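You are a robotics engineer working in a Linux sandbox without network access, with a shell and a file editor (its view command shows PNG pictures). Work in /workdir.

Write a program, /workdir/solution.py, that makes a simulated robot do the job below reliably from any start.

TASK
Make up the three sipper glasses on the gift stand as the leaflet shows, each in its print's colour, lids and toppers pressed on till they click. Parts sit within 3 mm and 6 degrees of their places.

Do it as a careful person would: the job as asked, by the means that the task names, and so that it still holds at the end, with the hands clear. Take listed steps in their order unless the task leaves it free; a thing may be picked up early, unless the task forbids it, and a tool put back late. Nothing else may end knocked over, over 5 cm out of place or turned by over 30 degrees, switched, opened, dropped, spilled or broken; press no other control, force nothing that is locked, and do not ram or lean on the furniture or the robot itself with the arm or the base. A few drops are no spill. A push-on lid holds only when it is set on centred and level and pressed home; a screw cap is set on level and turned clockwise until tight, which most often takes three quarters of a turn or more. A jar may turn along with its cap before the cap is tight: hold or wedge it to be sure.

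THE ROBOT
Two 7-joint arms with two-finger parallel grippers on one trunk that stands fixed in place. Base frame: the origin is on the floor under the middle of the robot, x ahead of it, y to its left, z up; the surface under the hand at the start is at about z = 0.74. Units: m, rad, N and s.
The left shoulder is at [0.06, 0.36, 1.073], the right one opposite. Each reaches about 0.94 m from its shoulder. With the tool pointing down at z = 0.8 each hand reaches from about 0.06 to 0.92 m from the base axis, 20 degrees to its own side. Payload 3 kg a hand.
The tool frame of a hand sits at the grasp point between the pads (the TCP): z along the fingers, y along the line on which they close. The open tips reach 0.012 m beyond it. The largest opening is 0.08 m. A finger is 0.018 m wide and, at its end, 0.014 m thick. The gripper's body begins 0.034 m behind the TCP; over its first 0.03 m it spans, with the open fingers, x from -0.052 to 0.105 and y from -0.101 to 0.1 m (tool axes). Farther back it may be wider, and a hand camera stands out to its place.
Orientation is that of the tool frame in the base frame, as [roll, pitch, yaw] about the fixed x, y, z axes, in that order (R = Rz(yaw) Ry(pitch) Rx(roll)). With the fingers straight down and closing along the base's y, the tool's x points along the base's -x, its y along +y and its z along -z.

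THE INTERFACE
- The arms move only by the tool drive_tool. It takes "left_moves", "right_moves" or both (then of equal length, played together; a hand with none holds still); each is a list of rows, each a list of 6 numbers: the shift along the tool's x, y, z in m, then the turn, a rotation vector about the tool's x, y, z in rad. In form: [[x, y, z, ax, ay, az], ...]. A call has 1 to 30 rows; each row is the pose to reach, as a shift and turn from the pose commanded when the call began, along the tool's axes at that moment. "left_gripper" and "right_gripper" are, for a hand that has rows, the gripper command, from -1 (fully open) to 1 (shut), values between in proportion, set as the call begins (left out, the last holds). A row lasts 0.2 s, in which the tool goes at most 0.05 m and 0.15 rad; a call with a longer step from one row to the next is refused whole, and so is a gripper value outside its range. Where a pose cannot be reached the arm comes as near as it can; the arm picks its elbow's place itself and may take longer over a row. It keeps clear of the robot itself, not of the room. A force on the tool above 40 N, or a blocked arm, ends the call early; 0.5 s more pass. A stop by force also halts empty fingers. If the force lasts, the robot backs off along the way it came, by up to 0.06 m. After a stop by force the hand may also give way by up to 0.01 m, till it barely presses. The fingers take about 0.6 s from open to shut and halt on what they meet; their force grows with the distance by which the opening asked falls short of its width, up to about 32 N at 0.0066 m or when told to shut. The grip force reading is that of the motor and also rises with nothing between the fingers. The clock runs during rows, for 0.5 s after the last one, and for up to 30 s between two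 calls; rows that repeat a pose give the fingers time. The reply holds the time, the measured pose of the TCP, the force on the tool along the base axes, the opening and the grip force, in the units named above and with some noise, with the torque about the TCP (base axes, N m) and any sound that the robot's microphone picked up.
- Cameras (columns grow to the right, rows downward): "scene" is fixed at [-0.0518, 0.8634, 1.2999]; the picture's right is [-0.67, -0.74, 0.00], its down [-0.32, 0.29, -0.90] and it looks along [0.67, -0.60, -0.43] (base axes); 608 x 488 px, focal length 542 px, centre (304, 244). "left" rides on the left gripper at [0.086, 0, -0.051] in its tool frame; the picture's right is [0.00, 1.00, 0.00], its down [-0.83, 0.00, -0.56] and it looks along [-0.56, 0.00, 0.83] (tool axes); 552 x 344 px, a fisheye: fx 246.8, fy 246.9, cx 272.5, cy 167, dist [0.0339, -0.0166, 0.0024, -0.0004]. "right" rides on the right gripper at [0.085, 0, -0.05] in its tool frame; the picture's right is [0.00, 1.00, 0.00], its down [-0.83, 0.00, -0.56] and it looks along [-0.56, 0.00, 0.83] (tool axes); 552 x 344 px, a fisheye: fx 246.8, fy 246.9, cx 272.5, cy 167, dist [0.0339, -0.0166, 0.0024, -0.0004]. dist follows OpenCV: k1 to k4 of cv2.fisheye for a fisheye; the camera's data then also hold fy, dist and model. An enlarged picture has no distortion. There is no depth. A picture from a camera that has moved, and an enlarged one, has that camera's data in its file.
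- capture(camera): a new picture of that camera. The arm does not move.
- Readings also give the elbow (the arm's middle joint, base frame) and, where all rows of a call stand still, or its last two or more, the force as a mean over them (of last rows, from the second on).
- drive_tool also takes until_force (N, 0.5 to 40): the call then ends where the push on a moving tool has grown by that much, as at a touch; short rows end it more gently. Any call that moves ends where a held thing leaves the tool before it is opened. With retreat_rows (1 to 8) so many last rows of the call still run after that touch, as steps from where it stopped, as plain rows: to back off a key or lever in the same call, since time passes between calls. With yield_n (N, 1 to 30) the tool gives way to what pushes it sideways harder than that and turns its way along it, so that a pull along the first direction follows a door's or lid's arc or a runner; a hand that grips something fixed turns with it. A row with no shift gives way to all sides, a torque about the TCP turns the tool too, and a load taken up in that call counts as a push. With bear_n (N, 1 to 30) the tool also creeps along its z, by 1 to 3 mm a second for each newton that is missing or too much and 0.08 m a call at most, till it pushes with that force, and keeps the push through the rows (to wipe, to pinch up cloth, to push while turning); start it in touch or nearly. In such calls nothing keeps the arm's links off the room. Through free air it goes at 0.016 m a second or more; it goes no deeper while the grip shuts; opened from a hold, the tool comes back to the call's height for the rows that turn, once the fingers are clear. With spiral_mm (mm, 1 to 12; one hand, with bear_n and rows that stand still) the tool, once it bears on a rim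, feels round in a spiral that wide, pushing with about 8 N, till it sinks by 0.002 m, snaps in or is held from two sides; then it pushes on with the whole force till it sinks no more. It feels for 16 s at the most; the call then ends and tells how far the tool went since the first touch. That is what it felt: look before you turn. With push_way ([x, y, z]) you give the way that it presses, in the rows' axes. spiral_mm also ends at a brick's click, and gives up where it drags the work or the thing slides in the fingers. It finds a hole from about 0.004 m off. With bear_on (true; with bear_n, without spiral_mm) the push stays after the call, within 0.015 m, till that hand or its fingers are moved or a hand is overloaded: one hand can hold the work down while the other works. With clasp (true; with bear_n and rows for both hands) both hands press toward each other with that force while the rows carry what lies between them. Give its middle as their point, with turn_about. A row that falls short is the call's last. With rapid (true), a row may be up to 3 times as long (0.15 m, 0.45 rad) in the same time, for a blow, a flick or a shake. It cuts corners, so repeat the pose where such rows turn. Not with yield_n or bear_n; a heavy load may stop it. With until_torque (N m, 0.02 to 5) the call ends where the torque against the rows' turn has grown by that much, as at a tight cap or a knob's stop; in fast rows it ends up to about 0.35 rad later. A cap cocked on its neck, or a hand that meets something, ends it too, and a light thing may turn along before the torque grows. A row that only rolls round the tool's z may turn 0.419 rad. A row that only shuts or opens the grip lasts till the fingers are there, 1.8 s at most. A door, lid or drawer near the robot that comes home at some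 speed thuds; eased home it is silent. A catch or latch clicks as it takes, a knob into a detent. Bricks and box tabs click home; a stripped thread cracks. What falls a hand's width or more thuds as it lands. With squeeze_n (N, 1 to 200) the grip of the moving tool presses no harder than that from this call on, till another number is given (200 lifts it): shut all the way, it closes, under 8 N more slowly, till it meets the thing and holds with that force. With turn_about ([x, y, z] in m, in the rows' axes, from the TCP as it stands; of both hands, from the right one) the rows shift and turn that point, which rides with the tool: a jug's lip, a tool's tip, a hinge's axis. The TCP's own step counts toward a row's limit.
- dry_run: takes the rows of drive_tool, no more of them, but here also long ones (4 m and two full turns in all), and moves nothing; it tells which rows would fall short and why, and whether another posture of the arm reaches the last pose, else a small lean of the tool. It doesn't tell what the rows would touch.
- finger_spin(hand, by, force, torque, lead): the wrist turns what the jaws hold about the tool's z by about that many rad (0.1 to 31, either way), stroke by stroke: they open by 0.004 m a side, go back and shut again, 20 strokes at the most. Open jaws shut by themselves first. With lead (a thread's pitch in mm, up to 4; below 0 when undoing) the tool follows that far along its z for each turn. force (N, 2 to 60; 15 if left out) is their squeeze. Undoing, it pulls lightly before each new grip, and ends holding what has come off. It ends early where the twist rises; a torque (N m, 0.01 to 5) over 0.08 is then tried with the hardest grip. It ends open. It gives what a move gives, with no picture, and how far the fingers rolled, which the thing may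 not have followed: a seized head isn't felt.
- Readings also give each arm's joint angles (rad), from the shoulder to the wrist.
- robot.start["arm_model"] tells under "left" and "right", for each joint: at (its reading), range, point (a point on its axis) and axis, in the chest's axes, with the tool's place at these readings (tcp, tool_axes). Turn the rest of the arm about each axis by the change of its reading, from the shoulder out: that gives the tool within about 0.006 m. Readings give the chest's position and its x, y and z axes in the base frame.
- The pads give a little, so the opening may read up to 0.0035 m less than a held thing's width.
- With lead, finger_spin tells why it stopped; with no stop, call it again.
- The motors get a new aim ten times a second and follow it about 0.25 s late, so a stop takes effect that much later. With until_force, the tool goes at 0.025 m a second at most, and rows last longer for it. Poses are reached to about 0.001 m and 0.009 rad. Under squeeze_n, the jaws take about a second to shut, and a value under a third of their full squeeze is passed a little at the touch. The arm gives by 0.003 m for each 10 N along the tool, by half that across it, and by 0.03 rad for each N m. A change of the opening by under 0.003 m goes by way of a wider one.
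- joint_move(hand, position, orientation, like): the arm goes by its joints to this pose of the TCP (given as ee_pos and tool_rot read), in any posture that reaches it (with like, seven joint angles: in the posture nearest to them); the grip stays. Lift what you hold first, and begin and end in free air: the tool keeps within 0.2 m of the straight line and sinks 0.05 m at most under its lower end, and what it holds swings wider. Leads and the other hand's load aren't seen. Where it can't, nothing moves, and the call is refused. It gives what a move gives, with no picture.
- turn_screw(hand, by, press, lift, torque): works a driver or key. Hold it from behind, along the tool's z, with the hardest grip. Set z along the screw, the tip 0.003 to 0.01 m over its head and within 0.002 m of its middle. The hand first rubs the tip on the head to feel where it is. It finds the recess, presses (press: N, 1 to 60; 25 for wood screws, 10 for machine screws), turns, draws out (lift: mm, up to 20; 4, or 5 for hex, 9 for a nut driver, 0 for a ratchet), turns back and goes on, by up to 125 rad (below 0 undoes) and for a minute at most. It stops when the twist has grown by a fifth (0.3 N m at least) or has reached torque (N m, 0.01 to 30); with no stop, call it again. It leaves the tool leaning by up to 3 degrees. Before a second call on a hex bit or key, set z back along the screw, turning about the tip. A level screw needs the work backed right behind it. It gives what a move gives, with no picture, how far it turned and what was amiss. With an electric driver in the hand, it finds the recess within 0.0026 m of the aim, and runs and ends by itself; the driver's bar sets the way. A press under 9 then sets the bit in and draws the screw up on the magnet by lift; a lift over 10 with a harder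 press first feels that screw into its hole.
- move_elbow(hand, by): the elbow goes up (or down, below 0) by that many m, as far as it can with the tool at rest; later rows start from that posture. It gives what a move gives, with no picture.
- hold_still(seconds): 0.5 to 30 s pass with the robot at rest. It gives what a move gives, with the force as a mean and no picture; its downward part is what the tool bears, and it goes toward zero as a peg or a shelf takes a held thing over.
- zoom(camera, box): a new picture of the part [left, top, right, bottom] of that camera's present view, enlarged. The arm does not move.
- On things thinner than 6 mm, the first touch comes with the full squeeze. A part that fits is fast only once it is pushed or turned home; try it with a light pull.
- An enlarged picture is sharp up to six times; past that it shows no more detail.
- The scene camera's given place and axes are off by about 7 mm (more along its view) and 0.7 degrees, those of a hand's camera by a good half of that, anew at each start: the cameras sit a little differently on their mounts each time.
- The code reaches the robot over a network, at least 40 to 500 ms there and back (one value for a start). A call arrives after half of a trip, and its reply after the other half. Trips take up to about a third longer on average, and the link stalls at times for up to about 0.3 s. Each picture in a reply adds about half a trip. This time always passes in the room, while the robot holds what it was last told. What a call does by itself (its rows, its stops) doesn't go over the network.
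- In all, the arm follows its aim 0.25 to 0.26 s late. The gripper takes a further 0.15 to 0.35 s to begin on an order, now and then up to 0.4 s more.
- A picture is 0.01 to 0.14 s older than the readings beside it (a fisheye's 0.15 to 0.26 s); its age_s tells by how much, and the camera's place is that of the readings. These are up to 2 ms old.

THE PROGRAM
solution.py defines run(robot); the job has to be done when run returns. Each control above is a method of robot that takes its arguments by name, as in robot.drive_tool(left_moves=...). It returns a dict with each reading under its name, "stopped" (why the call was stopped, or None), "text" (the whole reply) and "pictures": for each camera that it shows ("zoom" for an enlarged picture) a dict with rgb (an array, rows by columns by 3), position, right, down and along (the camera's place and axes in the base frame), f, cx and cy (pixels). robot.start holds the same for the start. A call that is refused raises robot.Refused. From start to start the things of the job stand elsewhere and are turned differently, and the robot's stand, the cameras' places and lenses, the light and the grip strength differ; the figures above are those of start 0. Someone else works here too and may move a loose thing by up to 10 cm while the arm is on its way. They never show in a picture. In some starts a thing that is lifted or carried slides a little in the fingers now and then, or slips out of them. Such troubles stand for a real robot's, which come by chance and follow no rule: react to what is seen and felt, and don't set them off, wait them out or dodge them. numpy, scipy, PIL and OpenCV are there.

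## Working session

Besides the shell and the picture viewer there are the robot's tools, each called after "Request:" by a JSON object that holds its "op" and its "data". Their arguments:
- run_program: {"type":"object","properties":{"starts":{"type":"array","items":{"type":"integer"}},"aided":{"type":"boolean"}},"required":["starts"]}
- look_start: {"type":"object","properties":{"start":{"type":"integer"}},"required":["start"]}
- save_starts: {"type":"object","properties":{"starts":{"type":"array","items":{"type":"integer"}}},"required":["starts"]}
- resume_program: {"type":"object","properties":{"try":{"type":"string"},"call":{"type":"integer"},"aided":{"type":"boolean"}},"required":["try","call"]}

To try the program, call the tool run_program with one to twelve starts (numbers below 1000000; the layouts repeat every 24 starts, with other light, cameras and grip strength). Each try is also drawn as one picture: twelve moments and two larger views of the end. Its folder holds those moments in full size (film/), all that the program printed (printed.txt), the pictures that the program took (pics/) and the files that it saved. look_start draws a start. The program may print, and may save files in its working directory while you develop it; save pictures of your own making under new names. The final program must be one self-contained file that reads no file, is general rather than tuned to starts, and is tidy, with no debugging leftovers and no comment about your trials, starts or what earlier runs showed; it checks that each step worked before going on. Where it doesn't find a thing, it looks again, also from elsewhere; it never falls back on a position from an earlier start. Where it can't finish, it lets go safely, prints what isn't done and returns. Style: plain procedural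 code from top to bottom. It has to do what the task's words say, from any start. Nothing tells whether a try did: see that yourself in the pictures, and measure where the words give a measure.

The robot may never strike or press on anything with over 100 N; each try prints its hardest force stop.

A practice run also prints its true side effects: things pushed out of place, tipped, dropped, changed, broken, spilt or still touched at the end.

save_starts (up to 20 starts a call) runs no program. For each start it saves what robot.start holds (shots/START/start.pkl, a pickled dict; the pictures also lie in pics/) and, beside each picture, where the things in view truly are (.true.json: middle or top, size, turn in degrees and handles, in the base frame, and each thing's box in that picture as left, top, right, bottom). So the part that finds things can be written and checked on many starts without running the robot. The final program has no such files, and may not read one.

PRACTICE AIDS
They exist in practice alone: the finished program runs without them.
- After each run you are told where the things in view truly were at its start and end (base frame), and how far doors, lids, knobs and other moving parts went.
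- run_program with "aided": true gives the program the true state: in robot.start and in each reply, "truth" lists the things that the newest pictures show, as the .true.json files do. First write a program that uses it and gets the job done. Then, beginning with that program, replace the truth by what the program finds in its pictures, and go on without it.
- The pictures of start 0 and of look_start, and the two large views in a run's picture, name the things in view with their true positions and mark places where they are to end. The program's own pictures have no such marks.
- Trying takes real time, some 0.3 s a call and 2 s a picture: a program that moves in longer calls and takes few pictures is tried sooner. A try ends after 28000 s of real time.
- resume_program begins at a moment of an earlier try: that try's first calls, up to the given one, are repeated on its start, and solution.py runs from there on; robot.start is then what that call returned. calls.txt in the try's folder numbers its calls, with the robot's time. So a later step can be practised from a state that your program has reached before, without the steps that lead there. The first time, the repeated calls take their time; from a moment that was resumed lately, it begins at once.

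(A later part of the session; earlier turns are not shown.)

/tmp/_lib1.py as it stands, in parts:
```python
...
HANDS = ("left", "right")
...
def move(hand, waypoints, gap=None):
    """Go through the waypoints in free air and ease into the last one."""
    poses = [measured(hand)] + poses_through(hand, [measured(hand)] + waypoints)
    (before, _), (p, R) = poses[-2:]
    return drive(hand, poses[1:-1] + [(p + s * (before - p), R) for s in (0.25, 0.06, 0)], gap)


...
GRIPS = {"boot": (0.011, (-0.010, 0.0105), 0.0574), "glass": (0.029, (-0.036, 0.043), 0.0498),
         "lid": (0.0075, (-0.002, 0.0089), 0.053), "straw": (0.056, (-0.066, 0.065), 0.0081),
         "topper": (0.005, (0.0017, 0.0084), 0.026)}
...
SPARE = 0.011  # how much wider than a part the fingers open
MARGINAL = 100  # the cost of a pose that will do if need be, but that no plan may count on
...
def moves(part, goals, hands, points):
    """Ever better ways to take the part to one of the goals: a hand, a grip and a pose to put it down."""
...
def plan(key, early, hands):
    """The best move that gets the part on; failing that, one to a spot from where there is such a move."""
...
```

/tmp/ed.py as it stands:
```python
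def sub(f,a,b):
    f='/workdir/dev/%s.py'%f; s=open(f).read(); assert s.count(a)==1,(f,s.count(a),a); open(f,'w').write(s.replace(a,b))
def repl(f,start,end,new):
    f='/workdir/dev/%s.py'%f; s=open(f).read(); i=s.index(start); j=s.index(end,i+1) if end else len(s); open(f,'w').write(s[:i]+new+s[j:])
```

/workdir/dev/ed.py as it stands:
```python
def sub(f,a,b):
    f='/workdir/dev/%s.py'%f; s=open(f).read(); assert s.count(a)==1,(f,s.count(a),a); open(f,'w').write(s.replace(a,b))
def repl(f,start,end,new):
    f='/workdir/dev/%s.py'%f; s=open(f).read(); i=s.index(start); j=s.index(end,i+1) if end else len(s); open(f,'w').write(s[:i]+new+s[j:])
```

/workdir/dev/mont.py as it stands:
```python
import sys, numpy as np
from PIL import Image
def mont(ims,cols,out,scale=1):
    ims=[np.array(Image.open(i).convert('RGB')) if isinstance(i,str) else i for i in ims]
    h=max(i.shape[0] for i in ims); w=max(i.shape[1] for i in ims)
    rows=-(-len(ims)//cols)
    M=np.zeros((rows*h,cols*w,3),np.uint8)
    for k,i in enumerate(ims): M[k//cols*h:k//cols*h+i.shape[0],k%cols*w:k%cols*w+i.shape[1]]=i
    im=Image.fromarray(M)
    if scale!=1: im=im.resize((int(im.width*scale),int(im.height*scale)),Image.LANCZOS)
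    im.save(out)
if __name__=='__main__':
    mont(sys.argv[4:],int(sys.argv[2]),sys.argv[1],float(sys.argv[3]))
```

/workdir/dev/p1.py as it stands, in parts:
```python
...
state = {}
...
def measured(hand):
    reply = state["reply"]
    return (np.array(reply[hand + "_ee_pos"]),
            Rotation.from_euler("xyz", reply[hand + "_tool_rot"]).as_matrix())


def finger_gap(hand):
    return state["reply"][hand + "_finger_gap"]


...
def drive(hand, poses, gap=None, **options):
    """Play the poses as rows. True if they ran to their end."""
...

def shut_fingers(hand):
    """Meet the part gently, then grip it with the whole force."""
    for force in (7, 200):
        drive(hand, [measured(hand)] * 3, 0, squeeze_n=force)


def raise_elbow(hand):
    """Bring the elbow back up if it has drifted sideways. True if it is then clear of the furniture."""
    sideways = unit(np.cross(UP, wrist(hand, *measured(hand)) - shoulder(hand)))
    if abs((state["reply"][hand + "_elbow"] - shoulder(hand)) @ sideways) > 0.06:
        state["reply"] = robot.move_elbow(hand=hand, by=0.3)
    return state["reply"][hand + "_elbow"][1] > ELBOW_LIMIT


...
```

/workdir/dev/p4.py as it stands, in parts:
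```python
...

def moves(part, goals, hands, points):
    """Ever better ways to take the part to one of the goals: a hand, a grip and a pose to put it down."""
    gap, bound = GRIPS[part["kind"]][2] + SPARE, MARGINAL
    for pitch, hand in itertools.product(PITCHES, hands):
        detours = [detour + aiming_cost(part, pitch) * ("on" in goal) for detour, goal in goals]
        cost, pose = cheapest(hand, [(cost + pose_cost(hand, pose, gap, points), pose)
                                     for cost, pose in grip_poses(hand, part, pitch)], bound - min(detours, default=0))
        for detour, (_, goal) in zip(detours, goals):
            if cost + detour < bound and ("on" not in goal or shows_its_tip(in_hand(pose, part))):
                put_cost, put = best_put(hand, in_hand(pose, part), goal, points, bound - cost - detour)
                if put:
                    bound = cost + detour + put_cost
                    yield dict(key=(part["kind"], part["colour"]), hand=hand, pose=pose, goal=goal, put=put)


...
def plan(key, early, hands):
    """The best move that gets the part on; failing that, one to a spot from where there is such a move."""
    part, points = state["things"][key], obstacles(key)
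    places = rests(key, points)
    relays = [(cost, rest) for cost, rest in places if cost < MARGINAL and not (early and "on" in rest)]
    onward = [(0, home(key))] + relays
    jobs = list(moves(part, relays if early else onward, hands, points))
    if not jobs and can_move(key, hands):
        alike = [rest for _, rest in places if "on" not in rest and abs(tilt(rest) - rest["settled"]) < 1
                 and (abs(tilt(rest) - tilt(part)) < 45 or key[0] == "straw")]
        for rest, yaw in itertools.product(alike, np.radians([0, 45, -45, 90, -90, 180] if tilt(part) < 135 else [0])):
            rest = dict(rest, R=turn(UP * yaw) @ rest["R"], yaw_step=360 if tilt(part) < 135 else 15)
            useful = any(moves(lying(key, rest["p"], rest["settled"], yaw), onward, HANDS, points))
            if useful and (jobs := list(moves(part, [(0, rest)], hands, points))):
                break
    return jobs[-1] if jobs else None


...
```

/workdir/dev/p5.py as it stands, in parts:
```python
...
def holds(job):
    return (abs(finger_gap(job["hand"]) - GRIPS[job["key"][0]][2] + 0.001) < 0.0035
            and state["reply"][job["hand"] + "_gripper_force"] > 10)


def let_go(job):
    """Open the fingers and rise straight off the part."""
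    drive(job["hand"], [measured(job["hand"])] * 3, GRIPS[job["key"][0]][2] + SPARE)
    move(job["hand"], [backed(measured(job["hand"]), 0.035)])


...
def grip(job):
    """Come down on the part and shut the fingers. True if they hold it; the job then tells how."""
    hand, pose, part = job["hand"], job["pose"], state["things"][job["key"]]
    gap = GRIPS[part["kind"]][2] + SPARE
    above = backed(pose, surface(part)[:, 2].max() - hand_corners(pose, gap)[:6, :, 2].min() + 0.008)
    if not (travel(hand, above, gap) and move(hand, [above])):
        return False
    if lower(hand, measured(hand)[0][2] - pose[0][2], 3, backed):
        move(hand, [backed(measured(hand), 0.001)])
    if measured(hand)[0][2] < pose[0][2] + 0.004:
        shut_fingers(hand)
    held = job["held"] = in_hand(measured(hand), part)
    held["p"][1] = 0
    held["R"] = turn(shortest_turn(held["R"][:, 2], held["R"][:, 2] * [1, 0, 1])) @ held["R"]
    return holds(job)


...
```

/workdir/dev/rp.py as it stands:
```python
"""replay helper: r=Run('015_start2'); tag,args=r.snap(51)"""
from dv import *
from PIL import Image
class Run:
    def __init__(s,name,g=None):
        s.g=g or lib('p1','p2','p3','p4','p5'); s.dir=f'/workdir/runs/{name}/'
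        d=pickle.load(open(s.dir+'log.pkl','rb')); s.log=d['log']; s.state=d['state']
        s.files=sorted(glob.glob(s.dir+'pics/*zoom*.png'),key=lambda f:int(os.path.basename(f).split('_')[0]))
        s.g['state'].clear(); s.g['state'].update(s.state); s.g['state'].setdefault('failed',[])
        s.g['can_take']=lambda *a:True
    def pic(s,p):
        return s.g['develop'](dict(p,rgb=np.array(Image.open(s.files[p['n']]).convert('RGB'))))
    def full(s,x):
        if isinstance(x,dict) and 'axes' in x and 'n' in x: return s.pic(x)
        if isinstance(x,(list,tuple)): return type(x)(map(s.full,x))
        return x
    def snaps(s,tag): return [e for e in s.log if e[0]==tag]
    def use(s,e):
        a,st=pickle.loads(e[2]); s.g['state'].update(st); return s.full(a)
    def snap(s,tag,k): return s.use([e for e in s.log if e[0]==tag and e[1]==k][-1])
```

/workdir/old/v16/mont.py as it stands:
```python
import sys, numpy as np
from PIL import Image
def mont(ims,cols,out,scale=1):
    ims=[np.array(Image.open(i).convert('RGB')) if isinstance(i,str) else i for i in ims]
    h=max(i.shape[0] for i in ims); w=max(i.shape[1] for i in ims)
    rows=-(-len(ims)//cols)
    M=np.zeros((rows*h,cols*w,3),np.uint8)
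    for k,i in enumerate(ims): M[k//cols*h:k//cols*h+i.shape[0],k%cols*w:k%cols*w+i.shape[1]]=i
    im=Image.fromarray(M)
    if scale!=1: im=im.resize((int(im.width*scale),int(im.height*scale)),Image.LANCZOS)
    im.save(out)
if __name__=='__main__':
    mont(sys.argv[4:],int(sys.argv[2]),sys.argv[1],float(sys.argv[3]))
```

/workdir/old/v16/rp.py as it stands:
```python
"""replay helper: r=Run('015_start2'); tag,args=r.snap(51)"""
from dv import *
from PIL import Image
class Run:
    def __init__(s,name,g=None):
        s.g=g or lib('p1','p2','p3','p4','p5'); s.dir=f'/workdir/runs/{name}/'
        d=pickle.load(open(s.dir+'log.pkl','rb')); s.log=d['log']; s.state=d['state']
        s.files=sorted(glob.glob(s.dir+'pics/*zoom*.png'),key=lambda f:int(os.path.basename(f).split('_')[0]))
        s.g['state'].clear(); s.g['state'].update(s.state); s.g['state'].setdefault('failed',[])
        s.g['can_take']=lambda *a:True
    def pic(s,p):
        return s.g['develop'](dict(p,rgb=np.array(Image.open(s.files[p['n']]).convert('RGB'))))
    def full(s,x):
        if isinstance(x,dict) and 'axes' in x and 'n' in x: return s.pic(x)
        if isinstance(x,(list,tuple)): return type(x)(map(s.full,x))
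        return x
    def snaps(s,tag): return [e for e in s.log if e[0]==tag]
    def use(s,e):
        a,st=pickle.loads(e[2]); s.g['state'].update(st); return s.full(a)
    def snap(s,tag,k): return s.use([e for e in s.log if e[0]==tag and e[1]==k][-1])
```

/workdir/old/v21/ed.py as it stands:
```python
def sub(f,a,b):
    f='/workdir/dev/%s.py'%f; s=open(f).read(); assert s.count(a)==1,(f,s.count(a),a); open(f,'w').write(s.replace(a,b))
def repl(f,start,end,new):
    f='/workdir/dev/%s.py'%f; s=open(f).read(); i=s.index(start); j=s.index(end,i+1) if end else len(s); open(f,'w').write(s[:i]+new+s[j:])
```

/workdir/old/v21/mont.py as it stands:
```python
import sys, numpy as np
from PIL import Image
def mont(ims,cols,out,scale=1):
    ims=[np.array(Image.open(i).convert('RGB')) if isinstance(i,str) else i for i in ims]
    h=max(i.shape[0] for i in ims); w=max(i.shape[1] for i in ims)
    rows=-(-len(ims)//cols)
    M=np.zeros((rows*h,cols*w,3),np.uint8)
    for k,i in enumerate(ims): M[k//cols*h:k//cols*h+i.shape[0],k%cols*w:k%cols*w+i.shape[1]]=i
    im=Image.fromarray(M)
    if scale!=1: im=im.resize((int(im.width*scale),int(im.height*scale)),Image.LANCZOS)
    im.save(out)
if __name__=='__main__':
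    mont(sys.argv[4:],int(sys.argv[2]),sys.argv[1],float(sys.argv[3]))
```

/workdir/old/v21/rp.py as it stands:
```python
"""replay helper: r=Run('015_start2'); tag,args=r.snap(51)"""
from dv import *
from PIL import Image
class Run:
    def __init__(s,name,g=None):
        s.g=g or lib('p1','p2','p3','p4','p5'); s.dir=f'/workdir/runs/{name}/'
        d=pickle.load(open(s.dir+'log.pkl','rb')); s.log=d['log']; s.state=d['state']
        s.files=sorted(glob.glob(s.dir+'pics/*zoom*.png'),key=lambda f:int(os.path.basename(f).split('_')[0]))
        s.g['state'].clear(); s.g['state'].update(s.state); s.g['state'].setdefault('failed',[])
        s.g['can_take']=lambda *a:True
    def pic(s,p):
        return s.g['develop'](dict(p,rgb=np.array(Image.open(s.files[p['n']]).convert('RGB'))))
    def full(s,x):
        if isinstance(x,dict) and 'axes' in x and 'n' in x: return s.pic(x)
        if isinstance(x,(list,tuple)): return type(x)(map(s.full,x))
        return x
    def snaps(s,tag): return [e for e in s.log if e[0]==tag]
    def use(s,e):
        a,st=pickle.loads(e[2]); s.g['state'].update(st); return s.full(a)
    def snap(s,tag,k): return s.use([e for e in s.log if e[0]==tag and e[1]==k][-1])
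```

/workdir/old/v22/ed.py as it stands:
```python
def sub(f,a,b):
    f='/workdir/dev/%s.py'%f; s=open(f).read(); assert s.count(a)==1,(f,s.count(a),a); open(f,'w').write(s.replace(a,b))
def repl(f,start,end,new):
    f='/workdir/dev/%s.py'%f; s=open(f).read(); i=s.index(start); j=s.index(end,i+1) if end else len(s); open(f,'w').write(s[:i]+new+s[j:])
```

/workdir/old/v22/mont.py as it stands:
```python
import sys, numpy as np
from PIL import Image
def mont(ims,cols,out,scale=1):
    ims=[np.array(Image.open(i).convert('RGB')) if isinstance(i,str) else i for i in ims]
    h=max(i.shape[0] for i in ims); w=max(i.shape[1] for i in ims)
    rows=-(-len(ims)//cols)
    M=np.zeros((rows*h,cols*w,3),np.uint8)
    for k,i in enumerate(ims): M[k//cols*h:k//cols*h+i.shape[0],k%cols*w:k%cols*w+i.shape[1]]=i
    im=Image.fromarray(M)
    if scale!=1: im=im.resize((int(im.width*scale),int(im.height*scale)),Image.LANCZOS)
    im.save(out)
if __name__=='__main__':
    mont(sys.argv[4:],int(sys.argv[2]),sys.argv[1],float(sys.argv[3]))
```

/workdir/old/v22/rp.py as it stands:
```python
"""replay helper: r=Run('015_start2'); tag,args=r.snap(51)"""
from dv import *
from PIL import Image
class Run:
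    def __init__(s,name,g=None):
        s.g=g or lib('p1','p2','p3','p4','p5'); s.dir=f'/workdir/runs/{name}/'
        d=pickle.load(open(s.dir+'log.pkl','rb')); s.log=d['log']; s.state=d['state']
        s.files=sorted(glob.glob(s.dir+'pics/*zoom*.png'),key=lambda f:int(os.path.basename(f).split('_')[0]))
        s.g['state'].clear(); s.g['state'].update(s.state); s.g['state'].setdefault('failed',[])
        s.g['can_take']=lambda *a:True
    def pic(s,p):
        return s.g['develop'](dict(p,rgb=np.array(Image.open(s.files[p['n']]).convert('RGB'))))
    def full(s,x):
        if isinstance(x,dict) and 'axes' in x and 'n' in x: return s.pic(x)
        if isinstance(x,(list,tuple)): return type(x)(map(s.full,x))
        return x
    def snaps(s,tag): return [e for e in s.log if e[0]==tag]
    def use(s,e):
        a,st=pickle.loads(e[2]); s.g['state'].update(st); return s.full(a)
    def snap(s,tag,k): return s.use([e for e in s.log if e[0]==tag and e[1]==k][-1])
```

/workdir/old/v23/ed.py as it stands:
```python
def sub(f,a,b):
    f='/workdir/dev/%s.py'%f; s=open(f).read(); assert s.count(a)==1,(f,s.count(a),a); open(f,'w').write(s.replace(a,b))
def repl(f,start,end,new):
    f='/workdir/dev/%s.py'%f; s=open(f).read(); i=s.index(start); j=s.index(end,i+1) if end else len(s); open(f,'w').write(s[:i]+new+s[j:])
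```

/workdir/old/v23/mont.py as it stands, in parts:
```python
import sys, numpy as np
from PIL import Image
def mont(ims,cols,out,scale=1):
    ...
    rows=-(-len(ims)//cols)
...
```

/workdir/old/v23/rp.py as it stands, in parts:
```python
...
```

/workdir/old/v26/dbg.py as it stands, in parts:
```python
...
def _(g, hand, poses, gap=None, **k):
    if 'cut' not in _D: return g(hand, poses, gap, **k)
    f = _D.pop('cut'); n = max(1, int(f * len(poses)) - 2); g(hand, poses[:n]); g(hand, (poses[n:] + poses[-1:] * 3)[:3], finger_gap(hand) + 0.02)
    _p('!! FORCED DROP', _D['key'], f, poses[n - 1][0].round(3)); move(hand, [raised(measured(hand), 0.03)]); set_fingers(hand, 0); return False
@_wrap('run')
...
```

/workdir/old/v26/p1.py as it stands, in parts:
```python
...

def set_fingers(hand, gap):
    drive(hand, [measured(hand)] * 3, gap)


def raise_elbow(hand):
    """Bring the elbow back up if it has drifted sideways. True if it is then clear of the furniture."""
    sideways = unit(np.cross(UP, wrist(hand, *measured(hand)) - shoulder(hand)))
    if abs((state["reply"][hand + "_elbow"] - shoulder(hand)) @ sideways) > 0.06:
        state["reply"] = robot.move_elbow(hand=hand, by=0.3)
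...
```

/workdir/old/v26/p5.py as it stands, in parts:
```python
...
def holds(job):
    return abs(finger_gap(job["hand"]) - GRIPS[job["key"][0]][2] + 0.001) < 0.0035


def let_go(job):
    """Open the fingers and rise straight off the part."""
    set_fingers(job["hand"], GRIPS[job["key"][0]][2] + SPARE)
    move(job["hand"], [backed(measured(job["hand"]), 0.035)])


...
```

```bash
cd /workdir; cat > /tmp/e6.py <<'E'
from ed import *
repl('p1','def shut_fingers(','def raise_elbow','''def set_fingers(hand, gap):
    """Open or shut the fingers. A stop by force halts them, so they are then told again."""
    for _ in range(3):
        if drive(hand, [measured(hand)] * 3, gap):
            return


''')
sub('p5','''    drive(job["hand"], [measured(job["hand"])] * 3, GRIPS[job["key"][0]][2] + SPARE)''','''    set_fingers(job["hand"], GRIPS[job["key"][0]][2] + SPARE)''')
sub('p5','        shut_fingers(hand)','        set_fingers(hand, 0)')
sub('p5','''    return (abs(finger_gap(job["hand"]) - GRIPS[job["key"][0]][2] + 0.001) < 0.0035
            and state["reply"][job["hand"] + "_gripper_force"] > 10)''','''    return abs(finger_gap(job["hand"]) - GRIPS[job["key"][0]][2] + 0.001) < 0.0035''')
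E
./py /tmp/e6.py; ./mk; python3 dev/lint.py | tail -1; diff old/v26/p1.py dev/p1.py; awk '$2>=1355' runs/028_start72/log.txt | cut -c6-170 | sed "s/[(',)]//g; s/  */ /g" | head -24; ls runs/028_start72/d0[6-9]*|tail -4
```

```text
1753 solution.py
long [] lines 1753
209c209,212
<     drive(hand, [measured(hand)] * 3, gap)
---
>     """Open or shut the fingers. A stop by force halts them, so they are then told again."""
>     for _ in range(3):
>         if drive(hand, [measured(hand)] * 3, gap):
>             return
t None /workdir/runs/028_start72 {}
1357 picked straw pink left -80/0 > -21/0 lid pink gap 0.0076 F 10.3 off [ 0.1 -0.5 0.5] held [ 0.5 0. 56.5]
1364 !! put aside straw pink holds False
1410 !! stock [ 0.398 1.088 -0.51 0.682] missing [] s-:69 spi:47/90 sye:49 tpu:58 tpi:37/70 tye:51
1442 PICK straw pink 
1477 examine left pin straw sc57 tilt90.0 at [0.615 0.222 0.756] moved 0.4 d066
1528 !! pick failed straw pink left -1/39 > -65/40 rest90 gap 0.0072 F 8.3 off [-0.6 -0. 0.6] held [34.3 0. 45.3]
1575 !! stock [ 0.398 1.088 -0.51 0.682] missing [] s-:69 spi:38/105 sye:51 tpu:57 tpi:37/69 tye:51
1605 PICK straw pink 
1605 !! no job straw pink
1653 !! stock [ 0.398 1.088 -0.51 0.682] missing [] s-:69 spi:47/90 sye:51 tpu:57 tpi:38/70 tye:52
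1683 PICK straw pink 
1718 examine left pin straw sc57 tilt89.8 at [0.615 0.222 0.756] moved 0.9 d067
1741 examine right pin straw sc47 tilt90.1 at [0.616 0.222 0.756] moved 0.8 d068
1741 !! no job straw pink
1793 !! stock [ 0.398 1.088 -0.51 0.682] missing [] s-:69 spi:46/90 sye:51 tpu:56 tpi:37/69 tye:51
1823 PICK straw pink 
1858 examine left pin straw sc57 tilt89.9 at [0.615 0.222 0.756] moved 0.3 d069
1864 !! no job straw pink
1908 !! stock [ 0.398 1.088 -0.51 0.682] missing [] s-:69 spi:46/90 sye:51 tpu:56 tpi:37/70 tye:51
1934 ! END 10 pics 194 dry 371 elbow 2 jm 37 MB 440
runs/028_start72/d066_examine.jpg
runs/028_start72/d067_examine.jpg
runs/028_start72/d068_examine.jpg
runs/028_start72/d069_examine.jpg
```

```bash
cd /workdir; python3 dev/mont.py /tmp/m.png 1 0.9 runs/028_start72/d066*; cat dev/evd2.py | cut -c1-200
```

```text
"""no-plan share after drops: ./py dev/evd2.py SEED0 N [kinds]"""
import sys; A=sys.argv[1:]; sys.argv=['x']
import kin; from kin import *
LEANS={'straw':[90],'glass':[0,0,90,90,90],'topper':[0,0,180,72,72,162,18],'lid':[0,0,180,180,90],'boot':[0,0,0,180,90]}
def case(seed,kinds=None):
    rng=kin.rng=np.random.default_rng(seed); lay=seed%24
    class W: pass
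    kin.W=W; T,table,leaf,mats=load(lay); W.T={k:thing(v['kind'],v['colour'],v['p'],v['R']) for k,v in T.items()}
    m=Mock(); begin(m); g['can_take']=lambda *a:True
    state.update(table=table,leaflet=leaf,mats=mats,things=W.T,done=set(),failed=[],detours=0)
    keys=[k for k in ORDER if not kinds or k[0][0] in kinds]; key=keys[rng.integers(len(keys))]
    for k in ORDER[:ORDER.index(key)]: W.T[k]=home(k); state['done'].add(k)
    s=rng.uniform(.15,1); W.T[key]=scatter(key,W.T[key]['p']*(1-s)+home(key)['p']*s,.035,LEANS[key[0]],.002)
    return key
def draw(key):
    im=np.full((300,300,3),255,np.uint8); c=state['things'][key]['p']
    def px(P): return np.int32(np.c_[150-(P[:,1]-c[1])*600,150-(P[:,0]-c[0])*600])
    P=obstacles(key); P=P[np.argsort(P[:,2])]
    for (u,v),z in zip(px(P),P[:,2]): cv2.circle(im,(int(u),int(v)),1,(int(np.clip(220-(z-.74)*1500,0,255)),)*3,-1)
    for u,v in px(surface(state['things'][key])): cv2.circle(im,(int(u),int(v)),1,(0,0,255),-1)
    n,f,r,l=state['table']; cv2.polylines(im,[px(np.array([[n,r],[n,l],[f,l],[f,r]]))],True,(255,0,0))
    cv2.rectangle(im,(0,0),(299,299),(0,0,0)); return im
if __name__=='__main__':
    cnt={}
    for seed in range(int(A[0]),int(A[0])+int(A[1])):
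        key=case(seed,A[2] if A[2:] else None); t=state['things'][key]; c=cnt.setdefault(key[0],[0,0]); c[1]+=1
        if not can_move(key,HANDS) and not in_the_way(key):
            c[0]+=1; im=draw(key); cv2.putText(im,'%d %s t%d %s'%(seed,nm(key),tilt(t),t['p'][:2].round(2)),(3,14),0,.45,(0,120,0),1); cv2.imwrite('/tmp/np_%04d.png'%seed,im)
    print(cnt)
```

View /tmp/m.png

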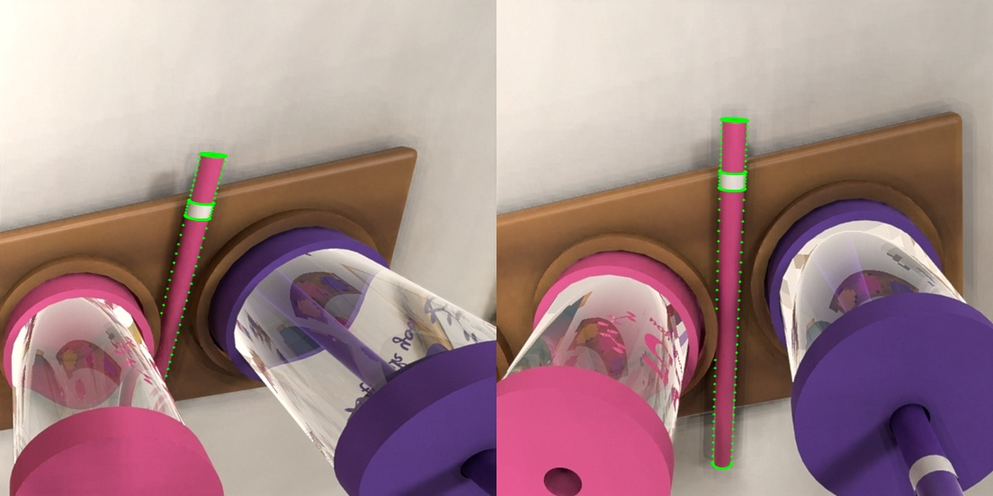

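```bash
cd /workdir; cat > /tmp/t7.py <<'E'
from rp import *
r=Run('028_start72'); g=r.g
for k in (66,67,69):
    e=[e for e in r.log if e[0]=='examine' and e[1]==k][-1]
    (pics,part,known,res),st=pickle.loads(e[2]); g['state'].update(st); key=('straw','pink')
    g['state']['things'][key]=res; g['state'].update(failed=[],detours=0)
    pts=g['obstacles'](key); gap=.0081+g['SPARE']
    print(k,res['p'].round(4),res['R'][:,2].round(3),'stand z',g['state']['things'][g['STAND']]['p'].round(4))
    for hand in g['HANDS']:
        rows=[]
        for pitch in g['PITCHES']:
            for c,pose in g['grip_poses'](hand,res,pitch):
                if g['reaches'](hand,*pose):
                    f,b=g['room'](hand,pose,gap,pts)
                    if f>0 and b>0: rows.append((round(min(f*4,b)*1000,1),pitch,round(f*1000,1),round(b*1000,1),round(float(g['pose_cost'](hand,pose,gap,pts)),1),round(float(pose[1][2,2]),2),((pose[0]-res['p'])@res['R'][:,2]*1000).round()))
        print(' ',hand,[tuple(map(float,x)) for x in sorted(rows,reverse=True)[:3]])
    print('  plan',[bool(g['plan'](key,False,[h])) for h in g['HANDS']])
E
./py /tmp/t7.py
```

```text
66 [0.6153 0.2222 0.7558] [-0.961  0.277 -0.   ] stand z [0.6102 0.1847 0.7525]
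  left [(11.600000381469727, 130.0, 5.199999809265137, 11.600000381469727, 3.9, -0.77, -56.0), (4.900000095367432, -120.0, 5.800000190734863, 4.900000095367432, 104.8, -0.87, -56.0), (1.2000000476837158, 120.0, 5.800000190734863, 1.2000000476837158, inf, -0.87, -56.0)]
  right [(5.099999904632568, -50.0, 1.2999999523162842, 7.699999809265137, 107.9, -0.77, 56.0), (0.4, 50.0, 1.2999999523162842, 0.4, inf, -0.77, 56.0)]
  plan [True, False]
67 [0.6152 0.222  0.7563] [-0.963  0.269  0.003] stand z [0.6102 0.1847 0.7525]
  left [(5.099999904632568, -120.0, 6.300000190734863, 5.099999904632568, 104.6, -0.86, -56.0), (1.7000000476837158, 120.0, 6.300000190734863, 1.7000000476837158, inf, -0.86, -56.0)]
  right [(6.5, -50.0, 1.600000023841858, 8.300000190734863, 7.7, -0.77, 56.0), (2.200000047683716, -60.0, 1.399999976158142, 2.200000047683716, 107.4, -0.87, 56.0), (1.3, 50.0, 1.600000023841858, 1.3, inf, -0.77, 56.0)]
  plan [False, True]
69 [0.6151 0.2221 0.7557] [-0.963  0.269  0.002] stand z [0.6102 0.1847 0.7525]
  left [(5.099999904632568, -120.0, 5.900000095367432, 5.099999904632568, 104.8, -0.87, -56.0), (1.2999999523162842, 120.0, 5.900000095367432, 1.2999999523162842, inf, -0.87, -56.0)]
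  right [(4.800000190734863, -50.0, 1.2000000476837158, 8.0, 107.9, -0.77, 56.0), (0.7, 50.0, 1.2000000476837158, 0.7, inf, -0.77, 56.0)]
  plan [False, False]
```

```bash
cd /workdir; cat > /tmp/e7.py <<'E'
from ed import *
sub('p4','''def moves(part, goals, hands, points):''','''def moves(part, goals, hands, points, bound=MARGINAL):''')
sub('p4','''    gap, bound = GRIPS[part["kind"]][2] + SPARE, MARGINAL
''','''    gap = GRIPS[part["kind"]][2] + SPARE
''')
sub('p4','''    """The best move that gets the part on; failing that, one to a spot from where there is such a move."""''',
'''    """The best move that gets the part on; else one to a spot from where there is such a move; else a marginal one."""''')
sub('p4','''                break
    return jobs[-1] if jobs else None''','''                break
    jobs = jobs or list(moves(part, relays if early else onward, hands, points, 2 * MARGINAL))
    return jobs[-1] if jobs else None''')
E
./py /tmp/e7.py; ./py /tmp/t7.py | grep plan
python3 - <<'P'
s=open('/workdir/dev/evd2.py').read()
s=s.replace("c=cnt.setdefault(key[0],[0,0]); c[1]+=1","c=cnt.setdefault(key[0],[0,0,0]); c[2]+=1")
s=s.replace("            c[0]+=1; im","            c[1]+=1\n            if plan(key,False,HANDS): continue\n            c[0]+=1; im")
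open('/workdir/dev/evd2.py','w').write(s)
P
rm -f /tmp/np_*; (timeout 500 ./py dev/evd2.py 0 200 > /tmp/o1 2>&1 &) ; timeout 500 ./py dev/evd2.py 200 200; sleep 20; cat /tmp/o1; ls /tmp/np_* | wc -l
```

```text
  plan [True, True]
  plan [False, True]
  plan [False, True]
{'boot': [0, 0, 44], 'glass': [0, 0, 41], 'straw': [2, 2, 42], 'lid': [1, 1, 39], 'topper': [6, 6, 34]}
{'topper': [8, 9, 43], 'lid': [1, 1, 47], 'straw': [10, 10, 43], 'boot': [0, 0, 36], 'glass': [0, 0, 31]}
28
```

```bash
cd /workdir; python3 dev/mont.py /tmp/m.png 7 0.72 /tmp/np_*.png
```

```text
(no output)
```

View /tmp/m.png

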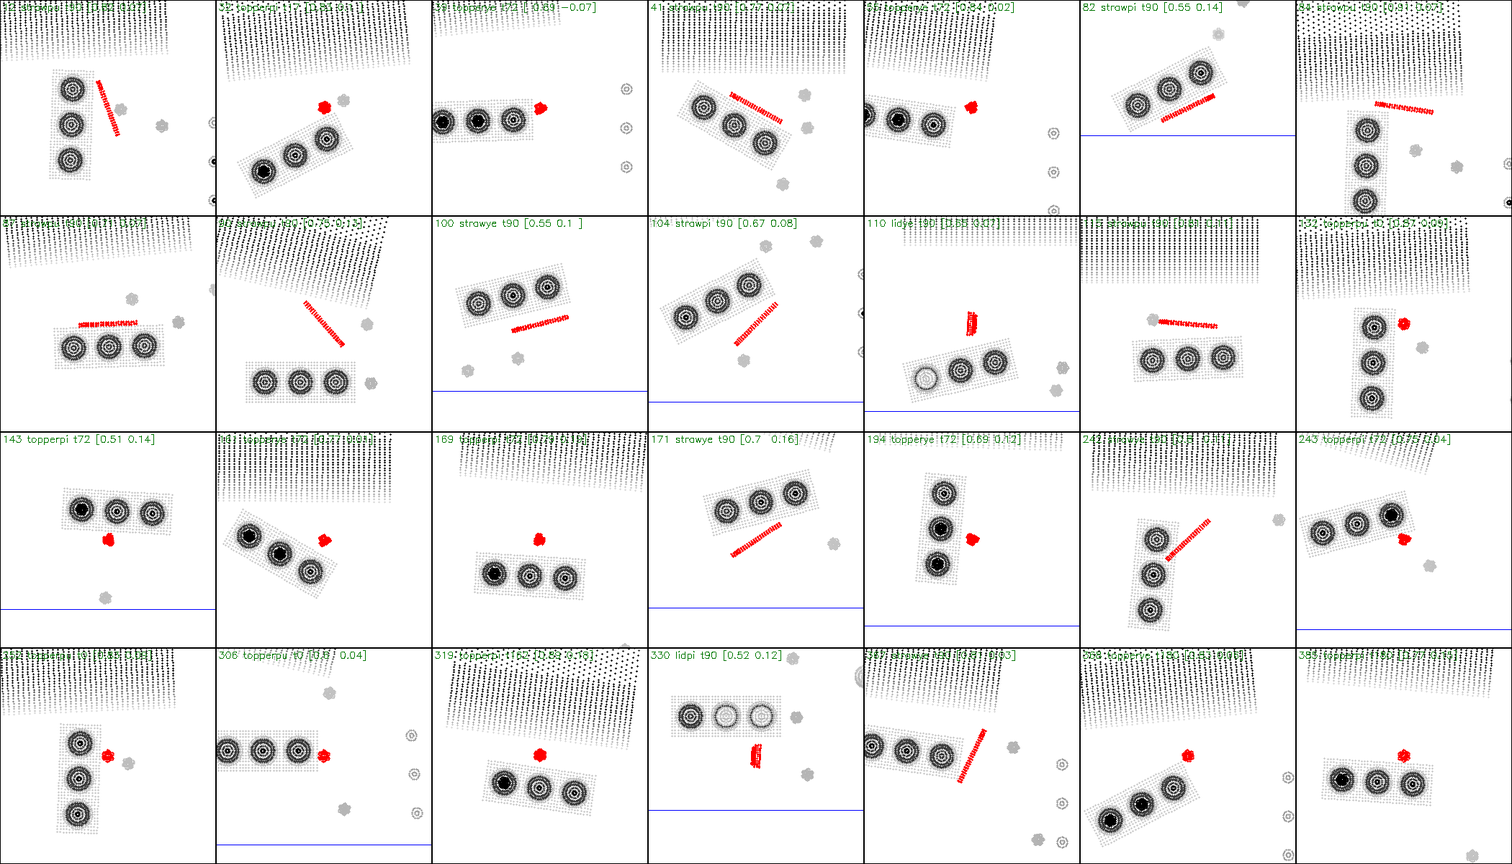

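```bash
cd /workdir; grep -E "!! (grip|put aside|drive|support|sits|refused|leant)" runs/028_start*/log.txt | sed "s/runs.028_start//; s/.log.txt: *[0-9]*//; s/[(',)]//g; s/  */ /g" | cut -c1-130; grep -c "PUSH.*False" runs/028_start*/log.txt | sed 's/.*start//; s/.log.txt//' | tr '\n' ' '; (timeout 500 ./py dev/kin.py 0 12 2>&1 | tail -1 > /tmp/o1 &); timeout 500 ./py dev/kin.py 12 12 2>&1 | tail -1; sleep 15; cat /tmp/o1
```

```text
72 1364 !! put aside straw pink holds False
73 1017 !! drive: stopped in row 8 right hand: the held thing left the tool; the commanded pose is now the measured one 
73 1019 !! put aside topper pink holds False
74 399 !! drive: stopped in row 3 left hand: the held thing left the tool; the commanded pose is now the measured one 
75 1599 !! grip pin straw sc58 tilt2.0 at [0.738 0.13 0.913] shift [-2.4 -2. 13.1] turn 1.9 d069
76 539 !! drive: stopped in row 3 left hand: the held thing left the tool; the commanded pose is now the measured one 
76 754 !! grip yel lid sc70 tilt0.3 at [0.578 0.297 0.864] shift [ 1.4 -0.2 8.3] turn 0.6 d047
79 523 !! grip pin glass sc64 tilt2.0 at [0.863 0.18 0.86 ] shift [-2.3 0.2 2.3] turn 1.9 d028
79 592 !! grip yel glass sc66 tilt1.7 at [0.846 0.103 0.861] shift [-2.9 -1. 1. ] turn 1.4 d033
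79 951 !! drive: stopped in row 7 left hand: the held thing left the tool; the commanded pose is now the measured one 
79 953 !! put aside straw pink holds False
79 1101 !! drive: stopped in row 13 left hand: the held thing left the tool; the commanded pose is now the measured one 
79 1104 !! put aside straw yellow holds False
80 1167 !! grip yel topper sc46 tilt0.5 at [0.736 0.049 0.909] shift [ 2.7 1. -2.1] turn 0.3 d078
81 439 !! grip pur glass sc61 tilt67.7 at [0.481 0.029 0.779] shift [-10.6 -0.9 15.8] turn 22.6 d020
72:4 73:2 74:5 75:2 76:0 77:1 78:4 79:1 80:0 81:0 82:1 83:8 good 12 of 12
good 12 of 12
```

```bash
cd /workdir && ./mk && python3 dev/lint.py; wc -l solution.py; ls old; grep -n -i -E "dbg|debug|trial|start [0-9]|run 0|truth|open\(|pickle" solution.py | head -20
```

```text
1754 solution.py
unused {'run'}
unused local park {None}
unused local find_stand {'row'}
long [] lines 1754
1754 solution.py
v15
v16
v21
v22
v23
v24
v25
v26
v27
785:        trial = turn(UP * yaw) @ turn([0, np.radians(30), 0])
786:        depth = points @ trial[:, 0]
789:            printed, axes = points[level[level.sum(1).argmax()]], trial
```

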